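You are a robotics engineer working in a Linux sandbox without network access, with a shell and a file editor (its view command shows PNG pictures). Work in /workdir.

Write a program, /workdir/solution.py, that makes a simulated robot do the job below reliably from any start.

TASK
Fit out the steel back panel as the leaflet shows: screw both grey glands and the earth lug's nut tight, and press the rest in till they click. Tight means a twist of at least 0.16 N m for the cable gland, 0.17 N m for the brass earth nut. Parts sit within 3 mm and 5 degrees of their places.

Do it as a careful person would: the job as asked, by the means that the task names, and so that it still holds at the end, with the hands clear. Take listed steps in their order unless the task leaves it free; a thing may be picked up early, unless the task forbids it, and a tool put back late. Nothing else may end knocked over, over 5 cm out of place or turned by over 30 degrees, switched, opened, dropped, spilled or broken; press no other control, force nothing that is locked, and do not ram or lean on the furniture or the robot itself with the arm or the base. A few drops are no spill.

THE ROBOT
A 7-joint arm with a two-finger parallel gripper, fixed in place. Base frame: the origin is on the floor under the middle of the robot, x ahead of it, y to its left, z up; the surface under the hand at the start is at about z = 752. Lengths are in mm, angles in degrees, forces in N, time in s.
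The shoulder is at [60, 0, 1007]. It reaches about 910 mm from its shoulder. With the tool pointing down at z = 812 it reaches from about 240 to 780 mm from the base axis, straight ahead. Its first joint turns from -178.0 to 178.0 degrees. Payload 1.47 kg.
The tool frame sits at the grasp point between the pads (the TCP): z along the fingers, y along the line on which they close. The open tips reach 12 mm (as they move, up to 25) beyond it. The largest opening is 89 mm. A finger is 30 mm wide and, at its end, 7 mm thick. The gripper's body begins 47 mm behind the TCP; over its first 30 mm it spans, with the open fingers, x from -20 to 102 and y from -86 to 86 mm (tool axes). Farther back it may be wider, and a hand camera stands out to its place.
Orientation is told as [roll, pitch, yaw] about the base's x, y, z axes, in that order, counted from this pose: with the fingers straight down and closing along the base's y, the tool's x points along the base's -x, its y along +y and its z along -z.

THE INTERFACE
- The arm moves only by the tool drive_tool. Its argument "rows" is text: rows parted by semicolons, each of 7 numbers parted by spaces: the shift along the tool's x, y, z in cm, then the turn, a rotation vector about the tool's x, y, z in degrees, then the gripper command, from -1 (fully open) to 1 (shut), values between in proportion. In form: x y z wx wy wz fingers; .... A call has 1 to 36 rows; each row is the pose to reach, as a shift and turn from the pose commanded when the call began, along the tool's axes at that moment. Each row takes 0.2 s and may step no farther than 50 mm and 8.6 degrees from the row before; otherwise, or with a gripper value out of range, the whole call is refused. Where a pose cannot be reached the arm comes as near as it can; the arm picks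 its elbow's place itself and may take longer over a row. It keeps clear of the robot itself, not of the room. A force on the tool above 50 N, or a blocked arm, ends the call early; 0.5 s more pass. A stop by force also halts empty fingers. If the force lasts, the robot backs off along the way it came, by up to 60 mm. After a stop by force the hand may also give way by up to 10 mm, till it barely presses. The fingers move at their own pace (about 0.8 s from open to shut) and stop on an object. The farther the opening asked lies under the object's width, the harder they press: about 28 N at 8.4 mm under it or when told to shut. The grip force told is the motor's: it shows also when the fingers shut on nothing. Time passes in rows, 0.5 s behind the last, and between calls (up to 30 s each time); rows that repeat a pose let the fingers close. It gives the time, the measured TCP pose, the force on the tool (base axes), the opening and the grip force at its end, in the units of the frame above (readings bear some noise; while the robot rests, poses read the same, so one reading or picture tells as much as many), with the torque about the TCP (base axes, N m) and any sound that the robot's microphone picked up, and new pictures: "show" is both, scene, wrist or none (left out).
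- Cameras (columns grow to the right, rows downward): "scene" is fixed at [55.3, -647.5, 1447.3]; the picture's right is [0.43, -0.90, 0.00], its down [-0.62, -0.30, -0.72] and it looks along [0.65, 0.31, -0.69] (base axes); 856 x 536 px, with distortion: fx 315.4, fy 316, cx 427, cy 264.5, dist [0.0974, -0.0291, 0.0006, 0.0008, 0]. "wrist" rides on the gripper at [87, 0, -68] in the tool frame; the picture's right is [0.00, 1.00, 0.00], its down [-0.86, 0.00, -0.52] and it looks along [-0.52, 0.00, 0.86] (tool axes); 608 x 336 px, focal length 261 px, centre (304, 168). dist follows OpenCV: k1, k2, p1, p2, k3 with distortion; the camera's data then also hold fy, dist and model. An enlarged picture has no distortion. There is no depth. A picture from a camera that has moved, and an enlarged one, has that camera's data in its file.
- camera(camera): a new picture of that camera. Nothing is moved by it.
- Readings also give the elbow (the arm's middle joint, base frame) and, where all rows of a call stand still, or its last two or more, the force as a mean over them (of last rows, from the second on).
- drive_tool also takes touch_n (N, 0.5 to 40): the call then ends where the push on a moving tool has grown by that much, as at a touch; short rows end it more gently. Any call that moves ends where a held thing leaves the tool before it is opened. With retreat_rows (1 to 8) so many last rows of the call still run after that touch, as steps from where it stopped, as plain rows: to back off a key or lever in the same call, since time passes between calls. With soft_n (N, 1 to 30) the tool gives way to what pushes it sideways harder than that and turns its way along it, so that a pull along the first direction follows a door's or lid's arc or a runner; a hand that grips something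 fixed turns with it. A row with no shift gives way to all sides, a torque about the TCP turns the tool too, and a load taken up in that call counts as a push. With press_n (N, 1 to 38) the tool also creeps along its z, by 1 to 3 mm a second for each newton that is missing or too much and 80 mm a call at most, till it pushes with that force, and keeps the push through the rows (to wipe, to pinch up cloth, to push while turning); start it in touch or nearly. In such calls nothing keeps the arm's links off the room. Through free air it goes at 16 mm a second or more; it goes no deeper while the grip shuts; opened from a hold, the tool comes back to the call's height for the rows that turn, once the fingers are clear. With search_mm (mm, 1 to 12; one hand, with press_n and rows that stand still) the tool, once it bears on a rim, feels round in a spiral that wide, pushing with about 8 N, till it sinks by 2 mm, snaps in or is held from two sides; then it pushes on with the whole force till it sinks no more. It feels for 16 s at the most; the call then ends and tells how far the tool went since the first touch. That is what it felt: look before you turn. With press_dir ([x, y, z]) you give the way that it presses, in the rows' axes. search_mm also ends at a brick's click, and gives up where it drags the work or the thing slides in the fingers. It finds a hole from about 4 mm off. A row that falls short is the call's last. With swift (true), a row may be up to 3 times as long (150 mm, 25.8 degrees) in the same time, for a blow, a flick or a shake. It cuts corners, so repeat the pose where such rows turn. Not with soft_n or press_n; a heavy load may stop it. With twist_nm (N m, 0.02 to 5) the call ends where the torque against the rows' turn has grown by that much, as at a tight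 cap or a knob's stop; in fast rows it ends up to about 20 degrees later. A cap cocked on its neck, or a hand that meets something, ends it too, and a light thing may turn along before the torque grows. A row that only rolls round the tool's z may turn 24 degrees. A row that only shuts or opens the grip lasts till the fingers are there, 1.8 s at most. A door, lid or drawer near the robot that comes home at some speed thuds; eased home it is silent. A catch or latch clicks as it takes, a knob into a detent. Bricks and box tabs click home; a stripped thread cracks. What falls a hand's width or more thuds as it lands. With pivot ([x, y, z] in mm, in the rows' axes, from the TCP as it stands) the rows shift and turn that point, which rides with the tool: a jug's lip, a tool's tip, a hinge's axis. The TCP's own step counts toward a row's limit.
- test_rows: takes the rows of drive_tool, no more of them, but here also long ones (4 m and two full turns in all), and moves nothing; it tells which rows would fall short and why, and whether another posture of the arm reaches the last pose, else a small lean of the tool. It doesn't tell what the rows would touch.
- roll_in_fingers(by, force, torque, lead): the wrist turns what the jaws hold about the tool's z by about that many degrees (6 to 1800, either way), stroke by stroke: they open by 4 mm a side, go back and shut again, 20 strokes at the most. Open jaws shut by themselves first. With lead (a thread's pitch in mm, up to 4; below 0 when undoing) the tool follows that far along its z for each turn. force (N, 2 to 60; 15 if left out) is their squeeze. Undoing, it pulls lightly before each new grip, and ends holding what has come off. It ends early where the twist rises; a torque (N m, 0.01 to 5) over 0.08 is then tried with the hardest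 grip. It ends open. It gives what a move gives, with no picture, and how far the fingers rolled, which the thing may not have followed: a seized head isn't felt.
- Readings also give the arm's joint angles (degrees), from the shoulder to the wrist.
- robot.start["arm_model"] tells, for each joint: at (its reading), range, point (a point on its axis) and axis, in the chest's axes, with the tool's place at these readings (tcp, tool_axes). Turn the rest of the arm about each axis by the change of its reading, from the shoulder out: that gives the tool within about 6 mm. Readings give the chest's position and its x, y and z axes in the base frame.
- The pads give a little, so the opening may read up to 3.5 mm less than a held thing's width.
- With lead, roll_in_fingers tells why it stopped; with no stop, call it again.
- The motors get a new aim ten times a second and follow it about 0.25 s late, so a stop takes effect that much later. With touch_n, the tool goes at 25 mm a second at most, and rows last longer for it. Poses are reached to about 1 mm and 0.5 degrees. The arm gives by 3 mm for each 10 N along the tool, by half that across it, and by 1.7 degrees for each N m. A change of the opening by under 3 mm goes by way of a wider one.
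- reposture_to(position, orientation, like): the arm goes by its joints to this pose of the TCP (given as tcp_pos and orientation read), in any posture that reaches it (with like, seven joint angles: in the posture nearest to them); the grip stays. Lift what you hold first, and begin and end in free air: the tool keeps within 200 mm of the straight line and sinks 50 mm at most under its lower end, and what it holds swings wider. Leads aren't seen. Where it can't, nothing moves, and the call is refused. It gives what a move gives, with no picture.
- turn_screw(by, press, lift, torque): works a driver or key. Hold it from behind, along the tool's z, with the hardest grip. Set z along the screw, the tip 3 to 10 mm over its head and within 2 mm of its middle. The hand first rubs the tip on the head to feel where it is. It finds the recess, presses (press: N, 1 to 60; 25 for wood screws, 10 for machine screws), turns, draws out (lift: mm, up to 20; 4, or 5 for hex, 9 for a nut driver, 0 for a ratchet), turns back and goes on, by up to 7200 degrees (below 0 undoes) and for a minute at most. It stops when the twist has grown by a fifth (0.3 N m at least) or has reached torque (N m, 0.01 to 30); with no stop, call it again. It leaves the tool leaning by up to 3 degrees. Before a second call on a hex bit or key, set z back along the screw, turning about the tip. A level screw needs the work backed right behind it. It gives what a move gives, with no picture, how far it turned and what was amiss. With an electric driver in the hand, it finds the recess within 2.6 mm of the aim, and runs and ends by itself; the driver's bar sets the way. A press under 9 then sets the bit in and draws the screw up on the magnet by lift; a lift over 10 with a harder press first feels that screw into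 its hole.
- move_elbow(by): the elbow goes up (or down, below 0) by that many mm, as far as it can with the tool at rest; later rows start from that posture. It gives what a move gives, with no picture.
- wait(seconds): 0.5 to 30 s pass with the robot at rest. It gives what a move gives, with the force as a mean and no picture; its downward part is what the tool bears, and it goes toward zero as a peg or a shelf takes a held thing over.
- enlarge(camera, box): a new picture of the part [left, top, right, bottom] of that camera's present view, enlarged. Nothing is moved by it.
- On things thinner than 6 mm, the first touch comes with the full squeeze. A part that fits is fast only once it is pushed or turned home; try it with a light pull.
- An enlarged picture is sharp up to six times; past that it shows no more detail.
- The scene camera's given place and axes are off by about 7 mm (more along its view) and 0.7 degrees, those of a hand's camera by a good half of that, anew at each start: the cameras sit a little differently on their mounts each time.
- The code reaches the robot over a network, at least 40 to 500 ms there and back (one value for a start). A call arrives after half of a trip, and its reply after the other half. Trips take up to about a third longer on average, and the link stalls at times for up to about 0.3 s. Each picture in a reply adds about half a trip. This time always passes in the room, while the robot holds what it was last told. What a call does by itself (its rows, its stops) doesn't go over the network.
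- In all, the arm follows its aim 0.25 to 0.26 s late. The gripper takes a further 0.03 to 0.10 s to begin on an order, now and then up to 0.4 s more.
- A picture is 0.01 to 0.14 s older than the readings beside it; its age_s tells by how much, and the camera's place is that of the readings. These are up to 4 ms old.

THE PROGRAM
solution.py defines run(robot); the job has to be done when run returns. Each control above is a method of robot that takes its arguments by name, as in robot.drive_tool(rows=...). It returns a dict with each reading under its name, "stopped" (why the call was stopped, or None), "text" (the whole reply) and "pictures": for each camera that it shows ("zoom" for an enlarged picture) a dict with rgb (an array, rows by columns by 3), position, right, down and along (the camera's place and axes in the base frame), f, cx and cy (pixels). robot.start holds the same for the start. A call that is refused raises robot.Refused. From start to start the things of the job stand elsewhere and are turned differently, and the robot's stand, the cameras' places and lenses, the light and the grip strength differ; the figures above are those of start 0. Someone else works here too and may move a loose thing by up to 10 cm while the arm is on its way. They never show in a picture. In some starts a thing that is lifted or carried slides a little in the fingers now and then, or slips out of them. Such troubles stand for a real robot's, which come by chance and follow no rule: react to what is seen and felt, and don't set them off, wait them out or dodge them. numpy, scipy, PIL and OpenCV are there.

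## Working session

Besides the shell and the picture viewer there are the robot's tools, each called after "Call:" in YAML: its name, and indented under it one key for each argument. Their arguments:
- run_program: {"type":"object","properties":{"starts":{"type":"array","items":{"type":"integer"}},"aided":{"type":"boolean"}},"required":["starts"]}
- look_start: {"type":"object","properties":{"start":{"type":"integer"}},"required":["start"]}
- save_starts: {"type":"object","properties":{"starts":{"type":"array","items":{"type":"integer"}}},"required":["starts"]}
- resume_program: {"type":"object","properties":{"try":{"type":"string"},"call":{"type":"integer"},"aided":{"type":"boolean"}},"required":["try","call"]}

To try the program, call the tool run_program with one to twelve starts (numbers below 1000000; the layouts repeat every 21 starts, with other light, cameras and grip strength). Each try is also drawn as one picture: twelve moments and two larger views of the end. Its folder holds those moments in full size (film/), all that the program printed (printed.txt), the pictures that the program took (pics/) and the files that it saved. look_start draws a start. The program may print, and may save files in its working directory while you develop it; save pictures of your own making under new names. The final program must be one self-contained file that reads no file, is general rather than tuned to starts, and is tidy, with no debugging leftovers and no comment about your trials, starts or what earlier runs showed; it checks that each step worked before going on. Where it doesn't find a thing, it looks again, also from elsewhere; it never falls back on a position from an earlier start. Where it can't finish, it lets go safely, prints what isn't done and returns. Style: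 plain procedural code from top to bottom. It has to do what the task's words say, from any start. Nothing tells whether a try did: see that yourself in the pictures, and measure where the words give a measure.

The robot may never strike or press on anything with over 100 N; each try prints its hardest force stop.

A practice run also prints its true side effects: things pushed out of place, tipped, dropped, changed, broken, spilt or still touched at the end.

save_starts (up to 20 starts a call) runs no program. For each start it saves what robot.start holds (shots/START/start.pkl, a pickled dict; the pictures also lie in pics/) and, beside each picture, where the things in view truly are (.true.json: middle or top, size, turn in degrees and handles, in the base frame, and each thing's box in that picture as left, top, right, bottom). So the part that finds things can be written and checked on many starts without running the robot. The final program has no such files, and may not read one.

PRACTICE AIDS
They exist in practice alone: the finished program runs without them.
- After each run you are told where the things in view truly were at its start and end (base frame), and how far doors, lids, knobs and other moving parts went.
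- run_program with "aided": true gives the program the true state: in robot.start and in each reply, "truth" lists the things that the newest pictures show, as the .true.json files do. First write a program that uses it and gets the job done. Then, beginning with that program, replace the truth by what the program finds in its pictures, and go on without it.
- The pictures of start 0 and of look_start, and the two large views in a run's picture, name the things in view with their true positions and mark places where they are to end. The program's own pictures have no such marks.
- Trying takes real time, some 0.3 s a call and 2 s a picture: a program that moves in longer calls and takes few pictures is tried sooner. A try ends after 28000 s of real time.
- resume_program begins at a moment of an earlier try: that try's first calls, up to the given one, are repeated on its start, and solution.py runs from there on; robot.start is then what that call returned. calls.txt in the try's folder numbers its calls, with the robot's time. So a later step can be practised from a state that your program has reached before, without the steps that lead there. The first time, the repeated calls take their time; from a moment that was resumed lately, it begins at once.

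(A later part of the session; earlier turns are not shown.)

```bash
cd /workdir && cat src/a_head.py src/b_arm.py src/c_world.py
```

```text
"""Fits out the steel back panel in the leaflet's order."""
from copy import deepcopy
from itertools import product
from types import SimpleNamespace

import cv2
import numpy as np
from scipy import ndimage
from scipy.optimize import least_squares
from scipy.spatial import ConvexHull
from scipy.spatial.transform import Rotation

S = SimpleNamespace()  # what is known about the robot and the bench
X, Y, Z = np.eye(3)

# The robot.
DOWN = np.diag([-1.0, 1.0, -1.0])  # the tool's axes at orientation [0, 0, 0]
FULL_OPENING = 89.0
JOINT_LOW = np.array([-170, -72, -90, 16, -115, -40, -166])
JOINT_HIGH = np.array([170, 110, 90, 166, 115, 165, 166])
FREE_JOINTS = [0, 1, 3, 4, 5, 6]  # the third stays at 0, which keeps the elbow up
CAMERA_AT = np.array([87.0, 0.0, -68.0])  # the hand camera in the tool frame
CAMERA_AXES = np.array([[0, 1, 0], [-0.8561, 0, -0.5168], [-0.5168, 0, 0.8561]]).T
FOCAL, WIDTH, HEIGHT = 261.1, 608, 336

# The workplace, in the bench frame: u along the panel, v towards the wall, h above the mat.
PANEL_TOP, BOARD_TOP, NEST_FLOOR, STUD_TOP, LUG_SHEET = 30.0, 15.0, 3.0, 45.5, 1.2
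# The leaflet's steps in their order: part, u, v.
PLACES = [("gland", 112, -62), ("gland", 48, -62), ("grommet", -15, -62), ("grommet", -65, -62),
          ("grommet", -115, -62), ("clip", 130, 0), ("clip", 75, 0), ("clip", 20, 0), ("grille", -70, 52),
          ("green lamp", 40, 62), ("red lamp", 95, 62), ("lug", -131, 0), ("nut", -155, 0),
          ("buffer", 168, 83), ("buffer", -168, 83), ("buffer", 168, -83), ("buffer", -168, -83)]
THREADS = {"gland": (1.5, 0.3, 1050), "nut": (1.0, 0.22, 2130)}  # lead, torque, degrees till it bears
SLACK = 150  # the degrees by which the nut is undone to free the lug
# The panel's holes: u, v, width.
HOLES = np.array([[112, -62, 19], [48, -62, 19], [-15, -62, 19], [-65, -62, 19], [-115, -62, 19],
                  [130, 0, 10], [75, 0, 10], [20, 0, 10], [95, 62, 15], [40, 62, 15],
                  [168, -83, 9], [-168, -83, 9], [168, 83, 9], [-168, 83, 9]], float)
# The round nests in the two parts boards: u, v, width.
NESTS = np.array([[-260, 30, 22], [-260, -30, 22], [-260, -90, 22], [260, 35, 22], [320, 35, 22],
                  [260, -30, 17.5], [315, -30, 17.5],
                  [-315, -35, 11], [-370, -35, 11], [-315, -90, 11], [-370, -90, 11]])
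# Fixed shapes, later ones over earlier ones: u from, u to, v from, v to, h.
MAT = (-590, 590, -222, 455, 0)
JIG = [(-210, 210, -117, 117, 8), (-190, 190, -105, 105, PANEL_TOP),
       (-212, -182, 24, 56, 46), (182, 212, 24, 56, 46), (-158, -152, -3, 3, 46),
       (-112, -28, 30, 74, 8)]
BOARDS = [(-400, -230, -125, 125, BOARD_TOP), (230, 400, -125, 125, BOARD_TOP)]
LUG_REST = (257, 313, 80, 110, 23)
POCKETS = [(-378, -292, 62, 108, NEST_FLOOR)] + [(u - 7, u + 7, -95, -85, NEST_FLOOR) for u in (260, 315, 370)]
ROOM = [(-900, -640, -222, 600, 140), (640, 900, -222, 600, 140), (-900, -760, 100, 600, 320),
        (760, 900, 100, 600, 320), (-900, 900, 455, 600, 2000)]
LEAFLET_SIZE, BIN_SIZE = (426, 193, 270), (152, 236, 128)  # width, depth, height
LEAFLET_LEAN = 30.0
STATIONS = [(-420, -140), (-140, -140), (140, -140), (420, -140), (480, 70), (200, 70), (-200, 70), (-480, 70),
            (-380, 270), (0, 200), (380, 270)]  # where the survey looks
SURVEY_OFFSETS = [(0, 0), (0, 0), (70, -40), (0, 0), (-70, 40), (0, 0)]  # for the looks of one step
MAP_CORNER, MAP_SHAPE = np.array([-900, -320]), (860, 1801)  # height maps have 1 mm cells
MARGINS = (2, 3, 5, 10)  # side room for the hand, from the least that will do to plenty
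SKEWS = [(10, 0, 0), (-10, 0, 0), (0, 0, 20), (0, 0, -20), (16, 0, 0), (-16, 0, 0)]  # for parts hard to get at
SLIDES = [(0, 0, 0), (4, 0, 0), (-4, 0, 0), (0, 4, 0), (0, -4, 0), (3, 7, 0), (-3, 7, 0),
          (0, 0, 12), (0, 0, -12)]  # how a part may have moved between the pads: along x, along z, in pitch
STAND_OFF = 62.0  # how far back the hand waits, and looks, before it takes a part
CLEAR_FIT, FAINT_FIT = 0.33, 0.12  # scores of a fit: beyond doubt, and the least that may be a part


# ---------------------------------------------------------------- geometry

def unit(v):
    v = np.asarray(v, float)
    return v / np.maximum(np.linalg.norm(v, axis=-1, keepdims=True), 1e-9)


def turn(axis, degrees):
    """The matrix (or matrices) of a turn about an axis."""
    vector = unit(axis) * np.asarray(degrees, float)[..., None]
    return Rotation.from_rotvec(vector, degrees=True).as_matrix()


def angle(a, b):
    return np.degrees(np.arccos(np.clip(np.sum(unit(a) * unit(b), -1), -1, 1)))


def swing(a, b):
    """The smallest turn that takes the direction a to the direction b."""
    axis = np.cross(a, b)
    if np.linalg.norm(axis) < 1e-7:
        axis = np.cross(a, X if abs(unit(a)[0]) < 0.9 else Y)
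    return turn(axis, angle(a, b))


def plumb(R):
    """A tool's axes with the fingers set straight down."""
    return swing(R[:, 2], -Z) @ R


def turn_between(a, b):
    return np.degrees(Rotation.from_matrix(np.swapaxes(a, -1, -2) @ b).magnitude())


def azimuth(p):
    """The bearing of a point from the arm's first joint."""
    p = np.asarray(p)
    return np.degrees(np.arctan2(p[..., 1] - S.shoulder[1], p[..., 0] - S.shoulder[0]))


def on_bench(u, v, h=0.0):
    """Bench frame (u along the panel, v towards the wall, h above the mat) to base frame."""
    return S.origin + np.stack(np.broadcast_arrays(u, v, h), -1) @ S.axes.T


def to_bench(p):
    return (np.asarray(p) - S.origin) @ S.axes


# ---------------------------------------------------------------- the arm

def forward(q):
    """Tool poses, joint axes and points on them, for rows of joint angles."""
    model = S.robot.start["arm_model"]
    R = np.tile(np.array(S.robot.start["chest axes"]).T, (len(q), 1, 1))
    t = np.tile(np.array(S.robot.start["chest position"]), (len(q), 1))
    axes, points = [], []
    for j, (axis, point) in enumerate(zip(unit(model["axis"]), np.array(model["point"]))):
        axes.append(R @ axis)
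        points.append(R @ point + t)
        R = R @ turn(axis, q[:, j] - model["at"][j])
        t = points[-1] - R @ point
    return (R @ np.array(model["tcp"]) + t, R @ np.array(model["tool_axes"]).T,
            np.stack(axes, 1), np.stack(points, 1))


def off_pose(q, p, R):
    """How far postures leave the tool from poses, and how each free joint moves it."""
    at, axes_at, axes, points = forward(q)
    miss = np.hstack([(p - at) / 300, Rotation.from_matrix(R @ axes_at.transpose(0, 2, 1)).as_rotvec()])
    return miss, np.concatenate([np.cross(axes, at[:, None] - points) / 300, axes], 2)[:, FREE_JOINTS]


def within_range(q):
    return np.all((q >= JOINT_LOW) & (q <= JOINT_HIGH), 1)


def inverse(p, R):
    """Joint angles with the elbow up for tool poses, and which of them are safely in reach."""
    p, R = np.reshape(p, (-1, 3)), np.reshape(R, (-1, 3, 3))
    q = np.tile([0.0, 15, 0, 100, 0, 65, 0], (len(p), 1))
    q[:, 0] = azimuth(p - 240 * R[:, :, 2])
    q[:, 6] = (q[:, 0] - np.degrees(np.arctan2(-R[:, 0, 1], R[:, 1, 1]))) % 360 - 180
    for _ in range(30):
        miss, J = off_pose(q, p, R)
        if np.abs(miss).max() < 1e-4:
            break
        step = np.linalg.solve(J @ J.transpose(0, 2, 1) + 5e-4 * np.eye(6), J @ miss[..., None])[..., 0]
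        q[:, FREE_JOINTS] += np.degrees(step / np.maximum(1, np.abs(step).max(1, keepdims=True) / 0.5))
    q[:, 6] = (q[:, 6] + 180) % 360 - 180
    return q, within_range(q) & (np.abs(miss).max(1) < 2e-3)


def steer(way, p, R):
    """Postures that bring the tool to poses, giving way in its turn so as to stay near the postures of a way."""
    q, weights = way.copy(), np.array([400, 400, 400, 1, 1, 1])
    for _ in range(12):
        miss, J = off_pose(q, p, R)
        pull = J * weights @ miss[..., None] + 0.05 * np.radians(way - q)[:, FREE_JOINTS, None]
        step = np.linalg.solve(J * weights @ J.transpose(0, 2, 1) + 0.05 * np.eye(6), pull)[..., 0]
        q[:, FREE_JOINTS] += np.degrees(step / np.maximum(1, np.abs(step).max(1, keepdims=True) / 0.3))
    return q


def tip_reach(opening):
    """How far the finger tips stand beyond the TCP."""
    return np.sqrt(55.4 ** 2 - (opening / 2 - 8.5) ** 2) - 30.1


def take(reply, aim=None):
    """Keeps a reply's readings, and the pose that the arm is now told to hold."""
    S.reply = reply
    S.p = np.array(reply["tcp_pos"], float)
    S.R = Rotation.from_euler("xyz", reply["orientation"], degrees=True).as_matrix() @ DOWN
    close = aim and np.linalg.norm(aim[0] - S.p) < 3 and turn_between(aim[1], S.R) < 1.5
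    S.aim = aim if close and not reply["stopped"] else (S.p, S.R)
    S.heard += [told[6:].strip() for told in reply["text"].splitlines() if told.startswith("heard:")]
    return reply


def follow(poses, **options):
    """Drives the tool through poses, one a row. False where the arm was stopped."""
    for first in range(0, len(poses), 36):
        p0, R0 = S.aim
        batch = poses[first:first + 36]
        rows = [np.r_[R0.T @ (p - p0) / 10, Rotation.from_matrix(R0.T @ R).as_rotvec(degrees=True),
                      1 - 2 * S.opening / FULL_OPENING] for p, R in batch]
        text = "; ".join(" ".join(f"{value:.4f}" for value in row) for row in rows)
        if take(S.robot.drive_tool(rows=text, **options), batch[-1])["stopped"]:
            return False
    return True


def line(start, end, step=45.0):
    """Poses along a straight way, at most a step apart."""
    vector = Rotation.from_matrix(start[1].T @ end[1]).as_rotvec()
    count = int(max(1, np.ceil(np.linalg.norm(end[0] - start[0]) / step),
                    np.ceil(np.degrees(np.linalg.norm(vector)) / 8)))
    return [(start[0] + (end[0] - start[0]) * k / count,
             start[1] @ Rotation.from_rotvec(vector * k / count).as_matrix())
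            for k in range(1, count + 1)]


def joined(poses):
    """Poses along the straight ways from each pose to the next."""
    return [pose for ends in zip(poses, poses[1:]) for pose in line(*ends, 30)]


def shift(by, step=45.0):
    """Moves the tool straight by a vector."""
    return follow(line(S.aim, (S.aim[0] + by, S.aim[1]), step))


def settle_at(p, R):
    """Brings the measured pose to the one asked for, as near as the joints allow."""
    for tolerance in (0.4, 0.5, 0.6, 0.7, 0.8):
        if np.linalg.norm(p - S.p) < tolerance and turn_between(R, S.R) < 0.6:
            break
        goal = (S.aim[0] + 0.7 * (p - S.p), R @ S.R.T @ S.aim[1])
        if not follow(line(S.aim, goal, 10) + [goal]):
            break


def set_fingers(opening):
    if opening != S.opening:
        S.opening = min(opening, FULL_OPENING)
        follow([S.aim] * 3)


def reposture(q):
    """Goes to a posture by the joints; where the robot plans no such move, by rows along the same way."""
    places, axes = forward(np.linspace(S.reply["joint angles"], q, 25))[:2]
    orientation = Rotation.from_matrix(axes[-1] @ DOWN).as_euler("xyz", degrees=True)
    try:
        reply = S.robot.reposture_to(position=places[-1].tolist(), orientation=orientation.tolist(), like=q.tolist())
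    except S.robot.Refused:
        dev_log("REFUSED", np.round(S.reply["joint angles"]), q.round())  # DEV
        return follow(joined([S.aim, *zip(places[1:], axes[1:])]))
    return not take(reply, (places[-1], axes[-1]))["stopped"]


# ---------------------------------------------------------------- what stands in the way

def cells(uv):
    """Columns and rows of bench places in a height map."""
    return np.clip(np.rint(uv[..., :2] - MAP_CORNER), 0, np.array(MAP_SHAPE[::-1]) - 1).astype(np.int32)


def height_at(heights, uv):
    column, row = np.moveaxis(cells(np.asarray(uv)), -1, 0)
    return heights[row, column]


def over_panel(uv):
    return np.all(np.abs(uv[..., :2]) <= [JIG[1][1], JIG[1][3]], -1)


def draw_ground():
    """The height map of all that is fixed."""
    heights = np.zeros(MAP_SHAPE, np.float32)
    for u0, u1, v0, v1, h in JIG + BOARDS + [LUG_REST] + POCKETS + ROOM:
        cv2.rectangle(heights, *cells(np.array([[u0, v0], [u1, v1]])).tolist(), float(h), -1)
    for holes, floor in ((NESTS, NEST_FLOOR), (HOLES, JIG[0][4])):
        for u, v, width in holes:
            cv2.circle(heights, cells(np.array([u, v])).tolist(), int(width / 2), floor, -1)
    return heights


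def map_places(origin, yaw):
    """Every cell's place along and behind a front edge, given by its middle and its turn."""
    v, u = np.indices(MAP_SHAPE, np.float32) + (MAP_CORNER - origin)[::-1, None, None].astype(np.float32)
    cos, sin = np.cos(np.radians(yaw)), np.sin(np.radians(yaw))
    return u * cos + v * sin, v * cos - u * sin


def draw_part(heights, part):
    for points in outline_of(part):
        hull = cv2.convexHull(cells(points))
        left, top, width, height = cv2.boundingRect(hull)
        patch = heights[top:top + height, left:left + width]
        cover = cv2.fillConvexPoly(np.zeros_like(patch), hull - [left, top], float(points[:, 2].max()))
        np.maximum(patch, cover, out=patch)


def grow(heights, margin):
    return cv2.dilate(heights, cv2.getStructuringElement(cv2.MORPH_ELLIPSE, (2 * margin + 1,) * 2))


def update_world(target=None):
    """Height maps of all but a target part (what is known exactly, all, and that grown), and one for travel."""
    others = [part for part in S.parts if part.solid and part is not target]
    S.exact = np.maximum(S.ground, S.furniture)
    for part in others:
        if part.kind:
            draw_part(S.exact, part)
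    S.heights = S.exact.copy()
    for part in others:
        if not part.kind:
            draw_part(S.heights, part)
    S.grown = [grow(S.heights, margin) for margin in MARGINS]
    S.room = S.heights.copy()
    if target is not None:
        draw_part(S.room, target)
    S.room = grow(S.room, MARGINS[-1])


def outline_of(part):
    """A part's convex pieces in the bench frame; a wide post while its pose isn't known."""
    if part.kind:
        return [to_bench(part.p + piece @ part.R.T) for piece in KINDS[part.kind].pieces]
    return [to_bench(part.p) + ring(60 if part.width > 45 else 21, 22)]


def box_points(xs, ys, zs, spacing):
    """Points all over the faces of a box."""
    grid = np.stack(np.meshgrid(*[np.linspace(a, b, int(np.ceil(abs(b - a) / spacing)) + 1)
                                  for a, b in (xs, ys, zs)], indexing="ij"), -1)
    inner = np.zeros(grid.shape[:3], bool)
    inner[1:-1, 1:-1, 1:-1] = True
    return grid[~inner]


def hand_points(opening):
    """Points on the fingers and on the rest of the hand, in the tool frame."""
    y, z = opening / 2, tip_reach(opening)
    finger = np.vstack([box_points((-15, 15), (y, y + 7), (z - 12, z), 3.5),
                        box_points((-15, 15), (y, y + 7), (z - 38, z - 16), 7),
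                        box_points((-8, 8), (y + 12.5, y + 12.5), (z - 42, z - 8), 5)])
    link = np.vstack([box_points((-13, 13), (min(y + out, 86),) * 2, (z - back - 12, z - back), 13)
                      for out, back in ((14, 42), (26, 50), (38, 59), (49, 67))])
    body = np.vstack([link, link * [1, -1, 1], box_points((-20, 30), (-51, 51), (-90, -47), 15),
                      box_points((-38, 38), (-45, 45), (-240, -100), 20),
                      box_points((-55, -31), (-17, 17), (-117, -81), 12),
                      box_points((45, 110), (-35, 35), (-105, -60), 15)])
    return np.vstack([finger, finger * [1, -1, 1]]), body


def gap(p, R, points, heights):
    """For each pose, the least height of points in the tool frame over a height map."""
    least = np.empty(len(p))
    for first in range(0, len(p), 200):
        batch = slice(first, first + 200)
        places = to_bench(p[batch])[:, None] + points @ (R[batch].transpose(0, 2, 1) @ S.axes)
        least[batch] = (places[..., 2] - height_at(heights, places)).min(1)
    return least


def in_sight(points, eyes):
    """Whether nothing in the height map stands between points and eyes."""
    start = to_bench(points)
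    way = unit(to_bench(eyes) - start)
    steps = np.array([1.5, 3, 5, 8, 12, 17, 24, 33, 45, 60, 85, 120, 160])
    places = start[..., None, :] + way[..., None, :] * steps[:, None]
    return (places[..., 2] > height_at(S.exact, places)).all(-1)


def arm_clear(q):
    """Whether the wrist and the forearm stay off the room, for rows of joint angles."""
    joints = to_bench(forward(q)[3])
    middles = np.stack([joints[:, 6], joints[:, 5], 0.7 * joints[:, 5] + 0.3 * joints[:, 3]], 1)
    places = middles[:, :, None] + np.vstack([ring(62, -25, 10), ring(35, -62, 6)])
    return (places[..., 2] > height_at(S.room, places)).all((1, 2))


def headroom(p, R, above=12.0):
    """How far the hand as it is now, with what it holds, could sink at poses and still have room to pass."""
    fingers, body = hand_points(S.opening if S.held is None else S.reply["opening"])
    if S.held is not None:
        fingers = np.vstack([fingers, S.held.p + KINDS[S.held.kind].points @ S.held.R.T])
    return np.minimum(gap(p, R, fingers[::3], S.room) - above, gap(p, R, body, S.room) - 4)


def sweep(q0, q1):
    """Postures close together along the way by the joints from one to another."""
    return np.linspace(q0, q1, int(np.abs(q1 - q0)[:6].max() / 1.5 + abs(q1 - q0)[6] / 10) + 2)


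def passable(q0, q1, here=None):
    """Whether the way between two postures is clear; the hand may leave a cramped pose here."""
    way = sweep(q0, q1)
    p, R = forward(way)[:2]
    clear = (headroom(p, R) > 0) & arm_clear(way)
    if here:
        clear |= (np.linalg.norm(p - here[0], axis=1) + 3 * turn_between(R, here[1]) < 25) & (p[:, 2] > p[0, 2] - 1)
    return clear.all()


def ways_out(p, R, q, here=None):
    """Postures above and beside a pose that are reached from it in the clear, each with its cost."""
    inward = unit((S.shoulder - p) * [1, 1, 0])
    sides = [0 * Z, 50 * inward, -60 * inward, -70 * S.axes[:, 1], 140 * inward]
    offsets = np.array([rise * Z + side for rise in (25, 60, 120, 200, 300) for side in sides])
    over, fine = inverse(p + offsets, np.tile(R, (len(offsets), 1, 1)))
    costs = np.linalg.norm(offsets * [0.6, 0.6, 1], axis=1)
    return [(0, q)] + [(cost, stop) for cost, stop in zip(costs[fine], over[fine]) if passable(q, stop, here)]


def low_way(p, R, goal):
    """Rows that carry a load to a pose close over the bench and away from its edge, in case it slips out.

    There are none where the arm can't keep to such a way.
    """
    start, ends = np.array(S.reply["joint angles"]), np.array([S.aim[0], p])
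    way = np.linspace(start, goal, max(len(sweep(start, goal)), int(np.linalg.norm(p - ends[0]) / 11)))
    places, turns = np.linspace(*ends, len(way)), forward(way)[1]
    inland = np.clip(-to_bench(places)[:, 1], 0, np.linalg.norm(places[:, None] - ends, axis=2).min(1))
    places, axes = places + inland[:, None] * S.axes[:, 1], turns
    apart = np.linalg.norm(places[:, None, :2] - places[:, :2], axis=2)
    for _ in range(2):
        least = places[:, 2] - headroom(places, axes)
        least[[0, -1]] = np.maximum(least[[0, -1]], ends[:, 2])
        places[:, 2] = (least - np.maximum(apart - 20, 0) / 2).max(1)
        q = steer(way, places, turns)
        reached, axes = forward(q)[:2]
    if np.abs(reached - places).max() > 2 or not (within_range(q) & arm_clear(q) & (headroom(places, axes) > -2)).all():
        dev_log("NO LOW WAY", to_bench(S.p).round(), to_bench(p).round())  # DEV
        return []
    dev_log("low", to_bench(places)[::max(len(way) // 6, 1)].round().astype(int).tolist())  # DEV
    poses = list(zip(places, axes))
    return joined([S.aim, poses[0], *poses[::2], poses[-1], (p, R), (p, R), (p, R)])


def travel(p, R):
    """Goes to a pose in free air by the lowest clear way: with a load by rows, else by the joints."""
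    (goal,), (reachable,) = inverse(p, R)
    if not reachable:
        return False
    if S.held is not None:
        if not follow(low_way(p, R, goal)):
            dev_log("CARRY STOP", to_bench(S.p).round(), S.reply["stopped"])  # DEV
            shift(50 * Z, 15)
            return False
        dev_log("carried", (S.reply["joint angles"] - goal).round(), (S.p - p).round(1))  # DEV
        if np.linalg.norm(S.p - p) < 3 and turn_between(S.R, R) < 1.5:
            return True
    start, here = np.array(S.reply["joint angles"]), (S.p, S.R)
    stops = [start, goal]
    if not passable(start, goal, here):
        pairs = product(ways_out(*here, start, here), ways_out(p, R, goal))
        pairs = sorted(pairs, key=lambda ends: ends[0][0] + ends[1][0])
        stops = next(([start, a, b, goal] for (_, a), (_, b) in pairs if passable(a, b, here)), None)
    if stops is None:
        dev_log("NO WAY", to_bench(S.p).round(), to_bench(p).round())  # DEV
        return False
    for a, b in zip(stops, stops[1:]):
        if a is b:
            continue
        for q in np.linspace(a, b, int(np.abs(b - a)[:6].max() / 65) + 2)[1:]:
            if not reposture(q):
                dev_log("TRAVEL STOP", to_bench(S.p).round(), S.reply["stopped"])  # DEV
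                return False
    return np.linalg.norm(S.p - p) < 15 and turn_between(S.R, R) < 5 and follow([(p, R)])
```

```bash
cd /workdir && cat src/h_grasp.py src/j_job.py
```

```text
# ---------------------------------------------------------------- choosing a grasp
# A grasp's p and R are the part's pose in the tool frame, and its pose is the tool's as it takes the part.
# A direct one can seat the part. Any other puts it down, with the part's direction "up" upward.

def spins(kind):
    """The turns about its axis that leave a part looking the same."""
    return np.arange(0, 360, kind.period or 15)


def tool_at(p, R, held_p, held_R):
    """The tool's poses that give a held part the poses p, R."""
    axes = R @ np.swapaxes(held_R, -1, -2)
    return p - (axes @ held_p[..., None])[..., 0], axes


def crowding(p, R, width, opening):
    """What it costs to come to tool poses and work the fingers there; infinite where there is no room."""
    fingers, body = hand_points(opening)
    fingers = np.vstack([fingers, hand_points(width)[0][::2]])
    left = np.nonzero(gap(p, R, fingers[fingers[:, 2] > tip_reach(opening) - 1], S.grown[0]) > 0.8)[0]
    for back in (0, 8, 20, 40):
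        left = left[gap(p[left] - back * R[left, :, 2], R[left], fingers[::3], S.grown[0]) > 0.8]
        left = left[gap(p[left] - back * R[left, :, 2], R[left], body, S.grown[-1]) > 4]
    cost = np.full(len(p), np.inf)
    for margin, heights in zip(MARGINS, S.grown):
        left = left[gap(p[left], R[left], fingers, heights) > 0.8]
        cost[left] = 60 / margin - 60 / MARGINS[-1]
    return cost


def handiest(p, R, cost, width, opening, best=np.inf, suits=lambda k: True):
    """The whole cost and the number of the cheapest tool pose with room and reach; None if none beats best."""
    tilt = angle(R[:, :, 2], -Z)
    cost = np.where(tilt < 68, cost + tilt / 6, np.inf)
    order, winner = np.argsort(cost), None
    for first in range(0, len(order), 250):
        left = order[first:first + 250]
        left = left[cost[left] < best]
        if not len(left):
            break
        cost[left] += crowding(p[left], R[left], width, opening)
        for back, up in ((0, 0), (0, 45), (STAND_OFF, 0)):
            left = left[cost[left] < best]
            if len(left):
                q, reachable = inverse(p[left] - back * R[left, :, 2] + up * Z, R[left])
                strain = (np.abs(q[:, 4]) + np.abs(q[:, 6])) / 200 + 2 * ramp(q[:, 3], 40, 15)
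                cost[left] += np.where(reachable & arm_clear(q), strain, np.inf)
        for k in left[np.argsort(cost[left])]:
            if cost[k] < best and suits(k):
                best, winner = cost[k], k
    return best, winner


def seat_pose(job, held, spare=0):
    """The pose in which a held part is best seated, if need be to within spare mm; None where there is none."""
    R = S.axes @ turn(Z, spins(KINDS[job.kind]))
    _, k = handiest(*tool_at(job.p + spare * Z, R, held.p, held.R), 0, held.width, held.width + 7)
    return None if k is None else (job.p, R[k])


def rest_pose(held, near, job=None, spare=0):
    """A pose for a held part on a free, flat and well reached place; None where there is none.

    For a job, the part is laid so that the next grasp can seat it, or right it further.
    The hand has to be able to bring it to within spare mm over that place.
    """
    kind = KINDS[held.kind]
    places = np.stack(np.meshgrid(np.arange(-540, 541, 10), np.arange(MAT[2] + 40, 250, 10)), -1).reshape(-1, 2)
    level = np.uint8((grow(S.heights, 1) == -grow(-S.heights, 1)) & (S.heights <= BOARD_TOP))
    room = height_at(cv2.distanceTransform(level, cv2.DIST_L2, 3), places) - np.abs(kind.points[:, 0]).max()
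    spots = on_bench(*places.T, height_at(S.heights, places))
    reach = np.linalg.norm((spots - S.shoulder)[:, :2], axis=1)
    cost = (np.maximum(np.abs(reach - 470) - 70, 0) / 6 + np.maximum(45 - room, 0)
            + np.maximum(-40 - places[:, 1], 0) / 5 + np.linalg.norm(spots - near, axis=1) / 60)
    chosen = []
    for k in np.argsort(cost):
        if room[k] > 12 and len(chosen) < 16 and all(np.linalg.norm(spots[k] - spots[other]) > 35 for other in chosen):
            chosen.append(k)
    chosen, yaw = (a.ravel() for a in np.meshgrid(chosen, np.arange(0, 360, 15)))
    R = turn(Z, yaw) @ swing(held.up, Z)
    p = spots[chosen] - R @ kind.middle * [1, 1, 0] - (kind.points @ held.up).min() * Z
    heading = np.abs(angle(R[:, :, 2] * [1, 1, 0], (p - S.shoulder) * [1, 1, 0]) - 55) * (held.up[2] < 0.9)
    tilt, tries = angle(held.up, Z), iter(range(15, 0, -1))

    def leads_on(k):
        laid = SimpleNamespace(kind=held.kind, p=p[k], R=R[k])
        return not (job and next(tries, 0)) or plan_grasp(laid, job, steepest=tilt - 5, placed=False)

    tool = tool_at(p + (held.fall + spare) * Z, R, held.p, held.R)
    cost = cost[chosen] + heading / 10 + turn_between(S.R, tool[1]) / 15 + (tilt > 5) * 10 * S.dice.random(len(p))
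    _, k = handiest(*tool, cost, held.width, held.across + 6, suits=leads_on)
    return None if k is None else (p[k], R[k])


def grasps(kind, hold, across):
    """Ways to take a part by a band.

    Gives the part's poses in the hand, their costs, which of them can seat it, the least tilt
    at which each can put it on a flat (NaN for none), and how far above the flat the fingers leave it.
    """
    half, width, breadth = (hold.high - hold.low) / 2, hold.width, hold.breadth
    lean, aside, depth, slide = (a.ravel() for a in np.meshgrid(
        np.arange(-165, 181, 15), np.arange(-10, 11, 2), np.arange(half - 9, half + 5),
        np.unique(np.array([-1, 0, 1]) * max(breadth / 2 - 20, 0))))
    over, along = np.meshgrid(np.array([-0.35, 0, 0.35]) * min(breadth, 30), np.linspace(-half, half, 9))
    sin, cos = np.sin(np.radians(lean))[:, None, None], np.cos(np.radians(lean))[:, None, None]
    inside = np.minimum(15 - np.abs(aside[:, None, None] + along * sin - over * cos),
                        depth[:, None, None] + along * cos + over * sin)
    covered = 2 * half * ramp(inside, 0, 4).mean(1)  # how much of three lines up the band the pads meet
    cost = 60 / (covered.mean(1) + 0.01) + (np.abs(aside) + np.abs(slide)) / 2
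    R = (turn(Y, lean) @ DOWN).transpose(0, 2, 1)
    p = np.c_[aside, 0 * aside, tip_reach(width) - depth] - R[:, :, 0] * slide[:, None]
    p -= R @ [0, kind.middle @ hold.axes @ Y, hold.low + half]
    fingers, body = (np.vstack(points) for points in zip(hand_points(width), hand_points(across + 6)))
    tilts, falls = np.full((2, len(p)), np.nan)
    for tilt in np.outer(kind.rests[::-1], (-1, 1)).ravel():
        up = turn(Y, tilt - lean) @ Z @ DOWN
        levels = kind.points @ hold.axes @ turn(Y, tilt) @ Z
        if levels.min() + levels.max() < -1 and abs(tilt) == 90:  # the lug doesn't stand on its ring
            continue
        floor = np.sum(p * up, 1) + levels.min()
        fall = np.maximum(floor + np.maximum(1 - (up @ fingers.T).min(1), 5 - (up @ body.T).min(1)), 0)
        suits = (fall <= 12 * (abs(tilt) + hold.tip == 90)) & (up[:, 2] < -0.4)
        tilts[suits], falls[suits] = tilt, fall[suits]
    fine = covered.max(1) > 2.4
    seats = (lean == 0) & (slide == 0) & (depth < half - 1.2)
    return p[fine], R[fine], cost[fine], seats[fine], tilts[fine], falls[fine]


def squared_up(part):
    """A part's pose without a tilt too small to be real, and with a round part's y axis level."""
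    kind, axis, R = KINDS[part.kind], part.R[:, 2], part.R
    if not kind.period:
        R = turn(Z, np.degrees(np.arctan2(axis[1], axis[0]))) @ turn(Y, angle(axis, Z))
    for axis in R.T:
        if abs(axis[2]) > 0.996:
            R = swing(axis, np.sign(axis[2]) * Z) @ R
    p = part.p + (part.R - R) @ kind.middle
    middle = to_bench(p + R @ kind.middle)
    afloat = middle[2] - rest_height(kind, R, middle[None], S.ground)[0]
    return p - afloat * Z * (abs(afloat) < 1.5), R


def plan_grasp(part, job=None, skew=(0, 0, 0), steepest=np.inf, placed=True):
    """The best grasp of a part: one that can seat it for a job, else one that can put it down in a better way.

    With a skew (degrees about the part's axes) the closing fingers have to square the part up.
    steepest limits the tilt at which it is put down; placed asks that there is a place for that.
    """
    kind, (origin, axes) = KINDS[part.kind], squared_up(part)
    skewed = axes @ Rotation.from_rotvec(skew, degrees=True).as_matrix()
    origin = origin + (axes - skewed) @ kind.middle - 0.2 * abs(skew[0]) * Z
    best, winner, places = np.inf, None, {}

    def grasp_number(k):
        way, spin = divmod(k, len(turns))
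        tilt, fall = (0, 0) if direct else (tilts[way], falls[way])
        return SimpleNamespace(kind=part.kind, p=held_p[way], R=held_R[k], pose=(p[k], R[k]), direct=direct,
                               up=turns[spin].T @ turn(Y, tilt) @ Z, fall=fall,
                               width=hold.width, across=across, opening=across + slack)

    def has_place(k):
        key = (id(hold), direct, k // len(turns))
        if key not in places:
            grasp = grasp_number(k)
            places[key] = seat_pose(job, grasp) if direct else not placed or rest_pose(grasp, origin)
        return bool(places[key])

    for direct, hold in [(True, kind.holds[0])] * bool(job) + [(False, hold) for hold in kind.holds]:
        across = max(np.ptp(kind.points @ hold.axes @ Y), hold.width) + 0.6 * np.linalg.norm(skew)
        held_p, leaning, cost, seats, tilts, falls = grasps(kind, hold, across)
        if not direct:
            cost += 45 + np.abs(tilts) + hold.tip + 6 * falls
        cost[~(seats if direct else np.abs(tilts) + hold.tip < steepest)] = np.inf
        turns = hold.axes.T @ turn(Z, -spins(kind))
        held_R = (leaning[:, None] @ turns).reshape(-1, 3, 3)
        p, R = tool_at(origin, skewed, np.repeat(held_p, len(turns), 0), held_R)
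        cost = np.repeat(cost, len(turns)) + np.where(np.abs(R[:, 2, 1]) < 0.55, 40 * np.abs(R[:, 2, 1]), np.inf)
        for slack, dear in ((11, 0), (5, 15)):
            best, k = handiest(p, R, cost + dear, hold.width, across + slack, best, has_place)
            winner = winner if k is None else grasp_number(k)
    return winner


# ---------------------------------------------------------------- the job

def list_jobs():
    """The leaflet's steps: which part goes where, and how far above its seat (rise) it first meets its place.

    axes and opening are the hand's as it fits the part.
    """
    jobs = []
    for name, u, v in PLACES:
        kind = KINDS[name]
        lead, torque, turns = THREADS.get(name, (0, 0, 0))
        h = PANEL_TOP + {"lug": 0, "nut": LUG_SHEET}.get(name, -kind.seat)
        rise = STUD_TOP - h if name in ("lug", "nut") else kind.seat
        jobs.append(SimpleNamespace(kind=name, p=on_bench(u, v, h), rise=rise, lead=lead, torque=torque, turns=turns,
                                    axes=None, opening=None, done=False))
    return jobs


def survey(colour, offset):
    """Looks over the whole bench for loose parts; what is new since the first look may be of the colour given."""
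    set_fingers(FULL_OPENING)
    views = overview(np.add(STATIONS, offset))
    S.balance = white_balance(views)
    maps = [colours(view) for view in views]
    S.furnished = S.furnished or place_furniture(views, maps)
    spots = spot_parts(views, maps)
    S.parts = [part for part in S.parts if part.seated]
    if not any(part.kind == "lug" for part in S.parts):
        u0, u1, v0, v1, h = LUG_REST
        spots.append(loose_part("brass", on_bench((u0 + u1) / 2, (v0 + v1) / 2, h + 4), 1.0, 40, S.first is None))
    if S.first is None:
        S.first = (views, [deepcopy(spot) for spot in spots if spot.solid])
    else:
        spots += spot_changes(S.first[0], views, S.first[1] + S.parts + [spot for spot in spots if spot.solid], colour)
    for spot in spots:
        blanks = sum(np.linalg.norm(spot.p - middle_of(old)) < 12 for old in S.blanks if old.colour == spot.colour)
        if blanks:
            spot.score, spot.solid, spot.sure = min(spot.score, 0.3) * (blanks < 2 or spot.score > 0.8), False, False
    S.parts += spots
    S.stale = False
    update_world()
    dev_survey()  # DEV
    for spot in spots:
        if spot.solid and over_panel(to_bench(spot.p)) and any(spot is part for part in S.parts):
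            inspect(spot)


def find(name):
    """A loose part of a kind whose pose has just been measured; None where the bench needs a new look."""
    while not S.stale:
        likely = [one for one in S.parts if may_be(one, name) and not one.seated and (one.kind or one.score > 0.2)]
        if not likely:
            break
        part = max(likely, key=lambda one: (one.fresh, bool(one.kind), name == "grille" and one.width > 48, one.score))
        if (part.fresh or inspect(part)) and part.kind == name:
            return part
    return None


def neighbours(part):
    """The loose parts that may be in the way of the hand at a part, the nearest first."""
    def room(other):
        return np.linalg.norm(middle_of(other) - middle_of(part)) - (other.width + part.width) / 2

    loose = [other for other in S.parts if other is not part and other.solid and not other.seated]
    return sorted((other for other in loose if room(other) < 50), key=room)


def choose_grasp(part, job):
    """A grasp of a part, if need be after a close look at its neighbours; None where there is none."""
    update_world(part)
    grasp = plan_grasp(part, job)
    unknown = [other for other in neighbours(part) if not other.kind]
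    if unknown and grasp is None:
        for other in unknown:
            inspect(other)
        update_world(part)
        grasp = plan_grasp(part, job)
    for skew in SKEWS:
        grasp = grasp or plan_grasp(part, None, skew)
    dev_grasp(part, grasp)  # DEV
    return grasp


def do(job):
    """Finds a part for a job, rights it or clears the way to it where need be, and fits it."""
    offsets, stuck = list(SURVEY_OFFSETS), 0
    for attempt in range(20):
        S.stale |= attempt in (7, 14)  # something may have been misjudged
        if S.stale and offsets:
            survey(colours_from_afar(job.kind)[0], offsets.pop(0))
        if S.stale or stuck > 4:
            break
        part = find(job.kind)
        if part is None:
            S.stale = True
            continue
        grasp, wanted = choose_grasp(part, job), part
        for other in neighbours(wanted):
            if grasp is None and (other.fresh or inspect(other)):
                part, grasp = other, choose_grasp(other, None)
        if grasp is None:
            stuck += 1
            drag_nearer(wanted)
        elif pick(part, grasp):
            if grasp.direct:
                seat(part, job)
            if part.seated:
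                return True
            if holding():
                put_down(part, job if part is wanted else None)
    return False


def do_all(jobs):
    """Does the jobs in their order, till one can't be done."""
    lug = next(job for job in jobs if job.kind == "lug")
    for job in jobs:
        job.done = do(job)
        if not job.done:
            return
        if job.kind in ("lug", "nut"):
            lug.done = align_lug(lug, None if job is lug else job)


def run(robot):
    start = robot.start
    S.robot, S.opening, S.held, S.heard = robot, FULL_OPENING, None, []
    S.shoulder = start["chest position"] + start["arm_model"]["point"][0] @ np.array(start["chest axes"])
    S.mount, S.dice = np.zeros(6), np.random.default_rng(0)
    S.parts, S.blanks = [], []  # what lies on the bench, and the places that proved empty
    S.first, S.stale = None, True  # the first survey, and whether a new one is due
    S.ground, S.furnished = draw_ground(), False
    S.furniture = np.float32(map_places(np.array([0, 140]), 0)[1] > 0) * LEAFLET_SIZE[2]  # till it has been seen
    take(start)
    update_world()
    if not locate_panel():
        print("Nothing is done: the panel was not found.")
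        return
    dev_start()  # DEV
    jobs = list_jobs()
    jobs = dev_jobs(jobs)  # DEV
    try:
        do_all(jobs)
    except robot.Refused as refusal:
        print(f"A move was refused: {refusal}")
    if holding():
        lower_to_touch()
        let_go(S.held.opening)
    shift(60 * Z)
    dev_end()  # DEV
    left = [job.kind for job in jobs if not job.done]
    print("Not done: " + ", ".join(left) if left else "The panel is fitted out.")
```

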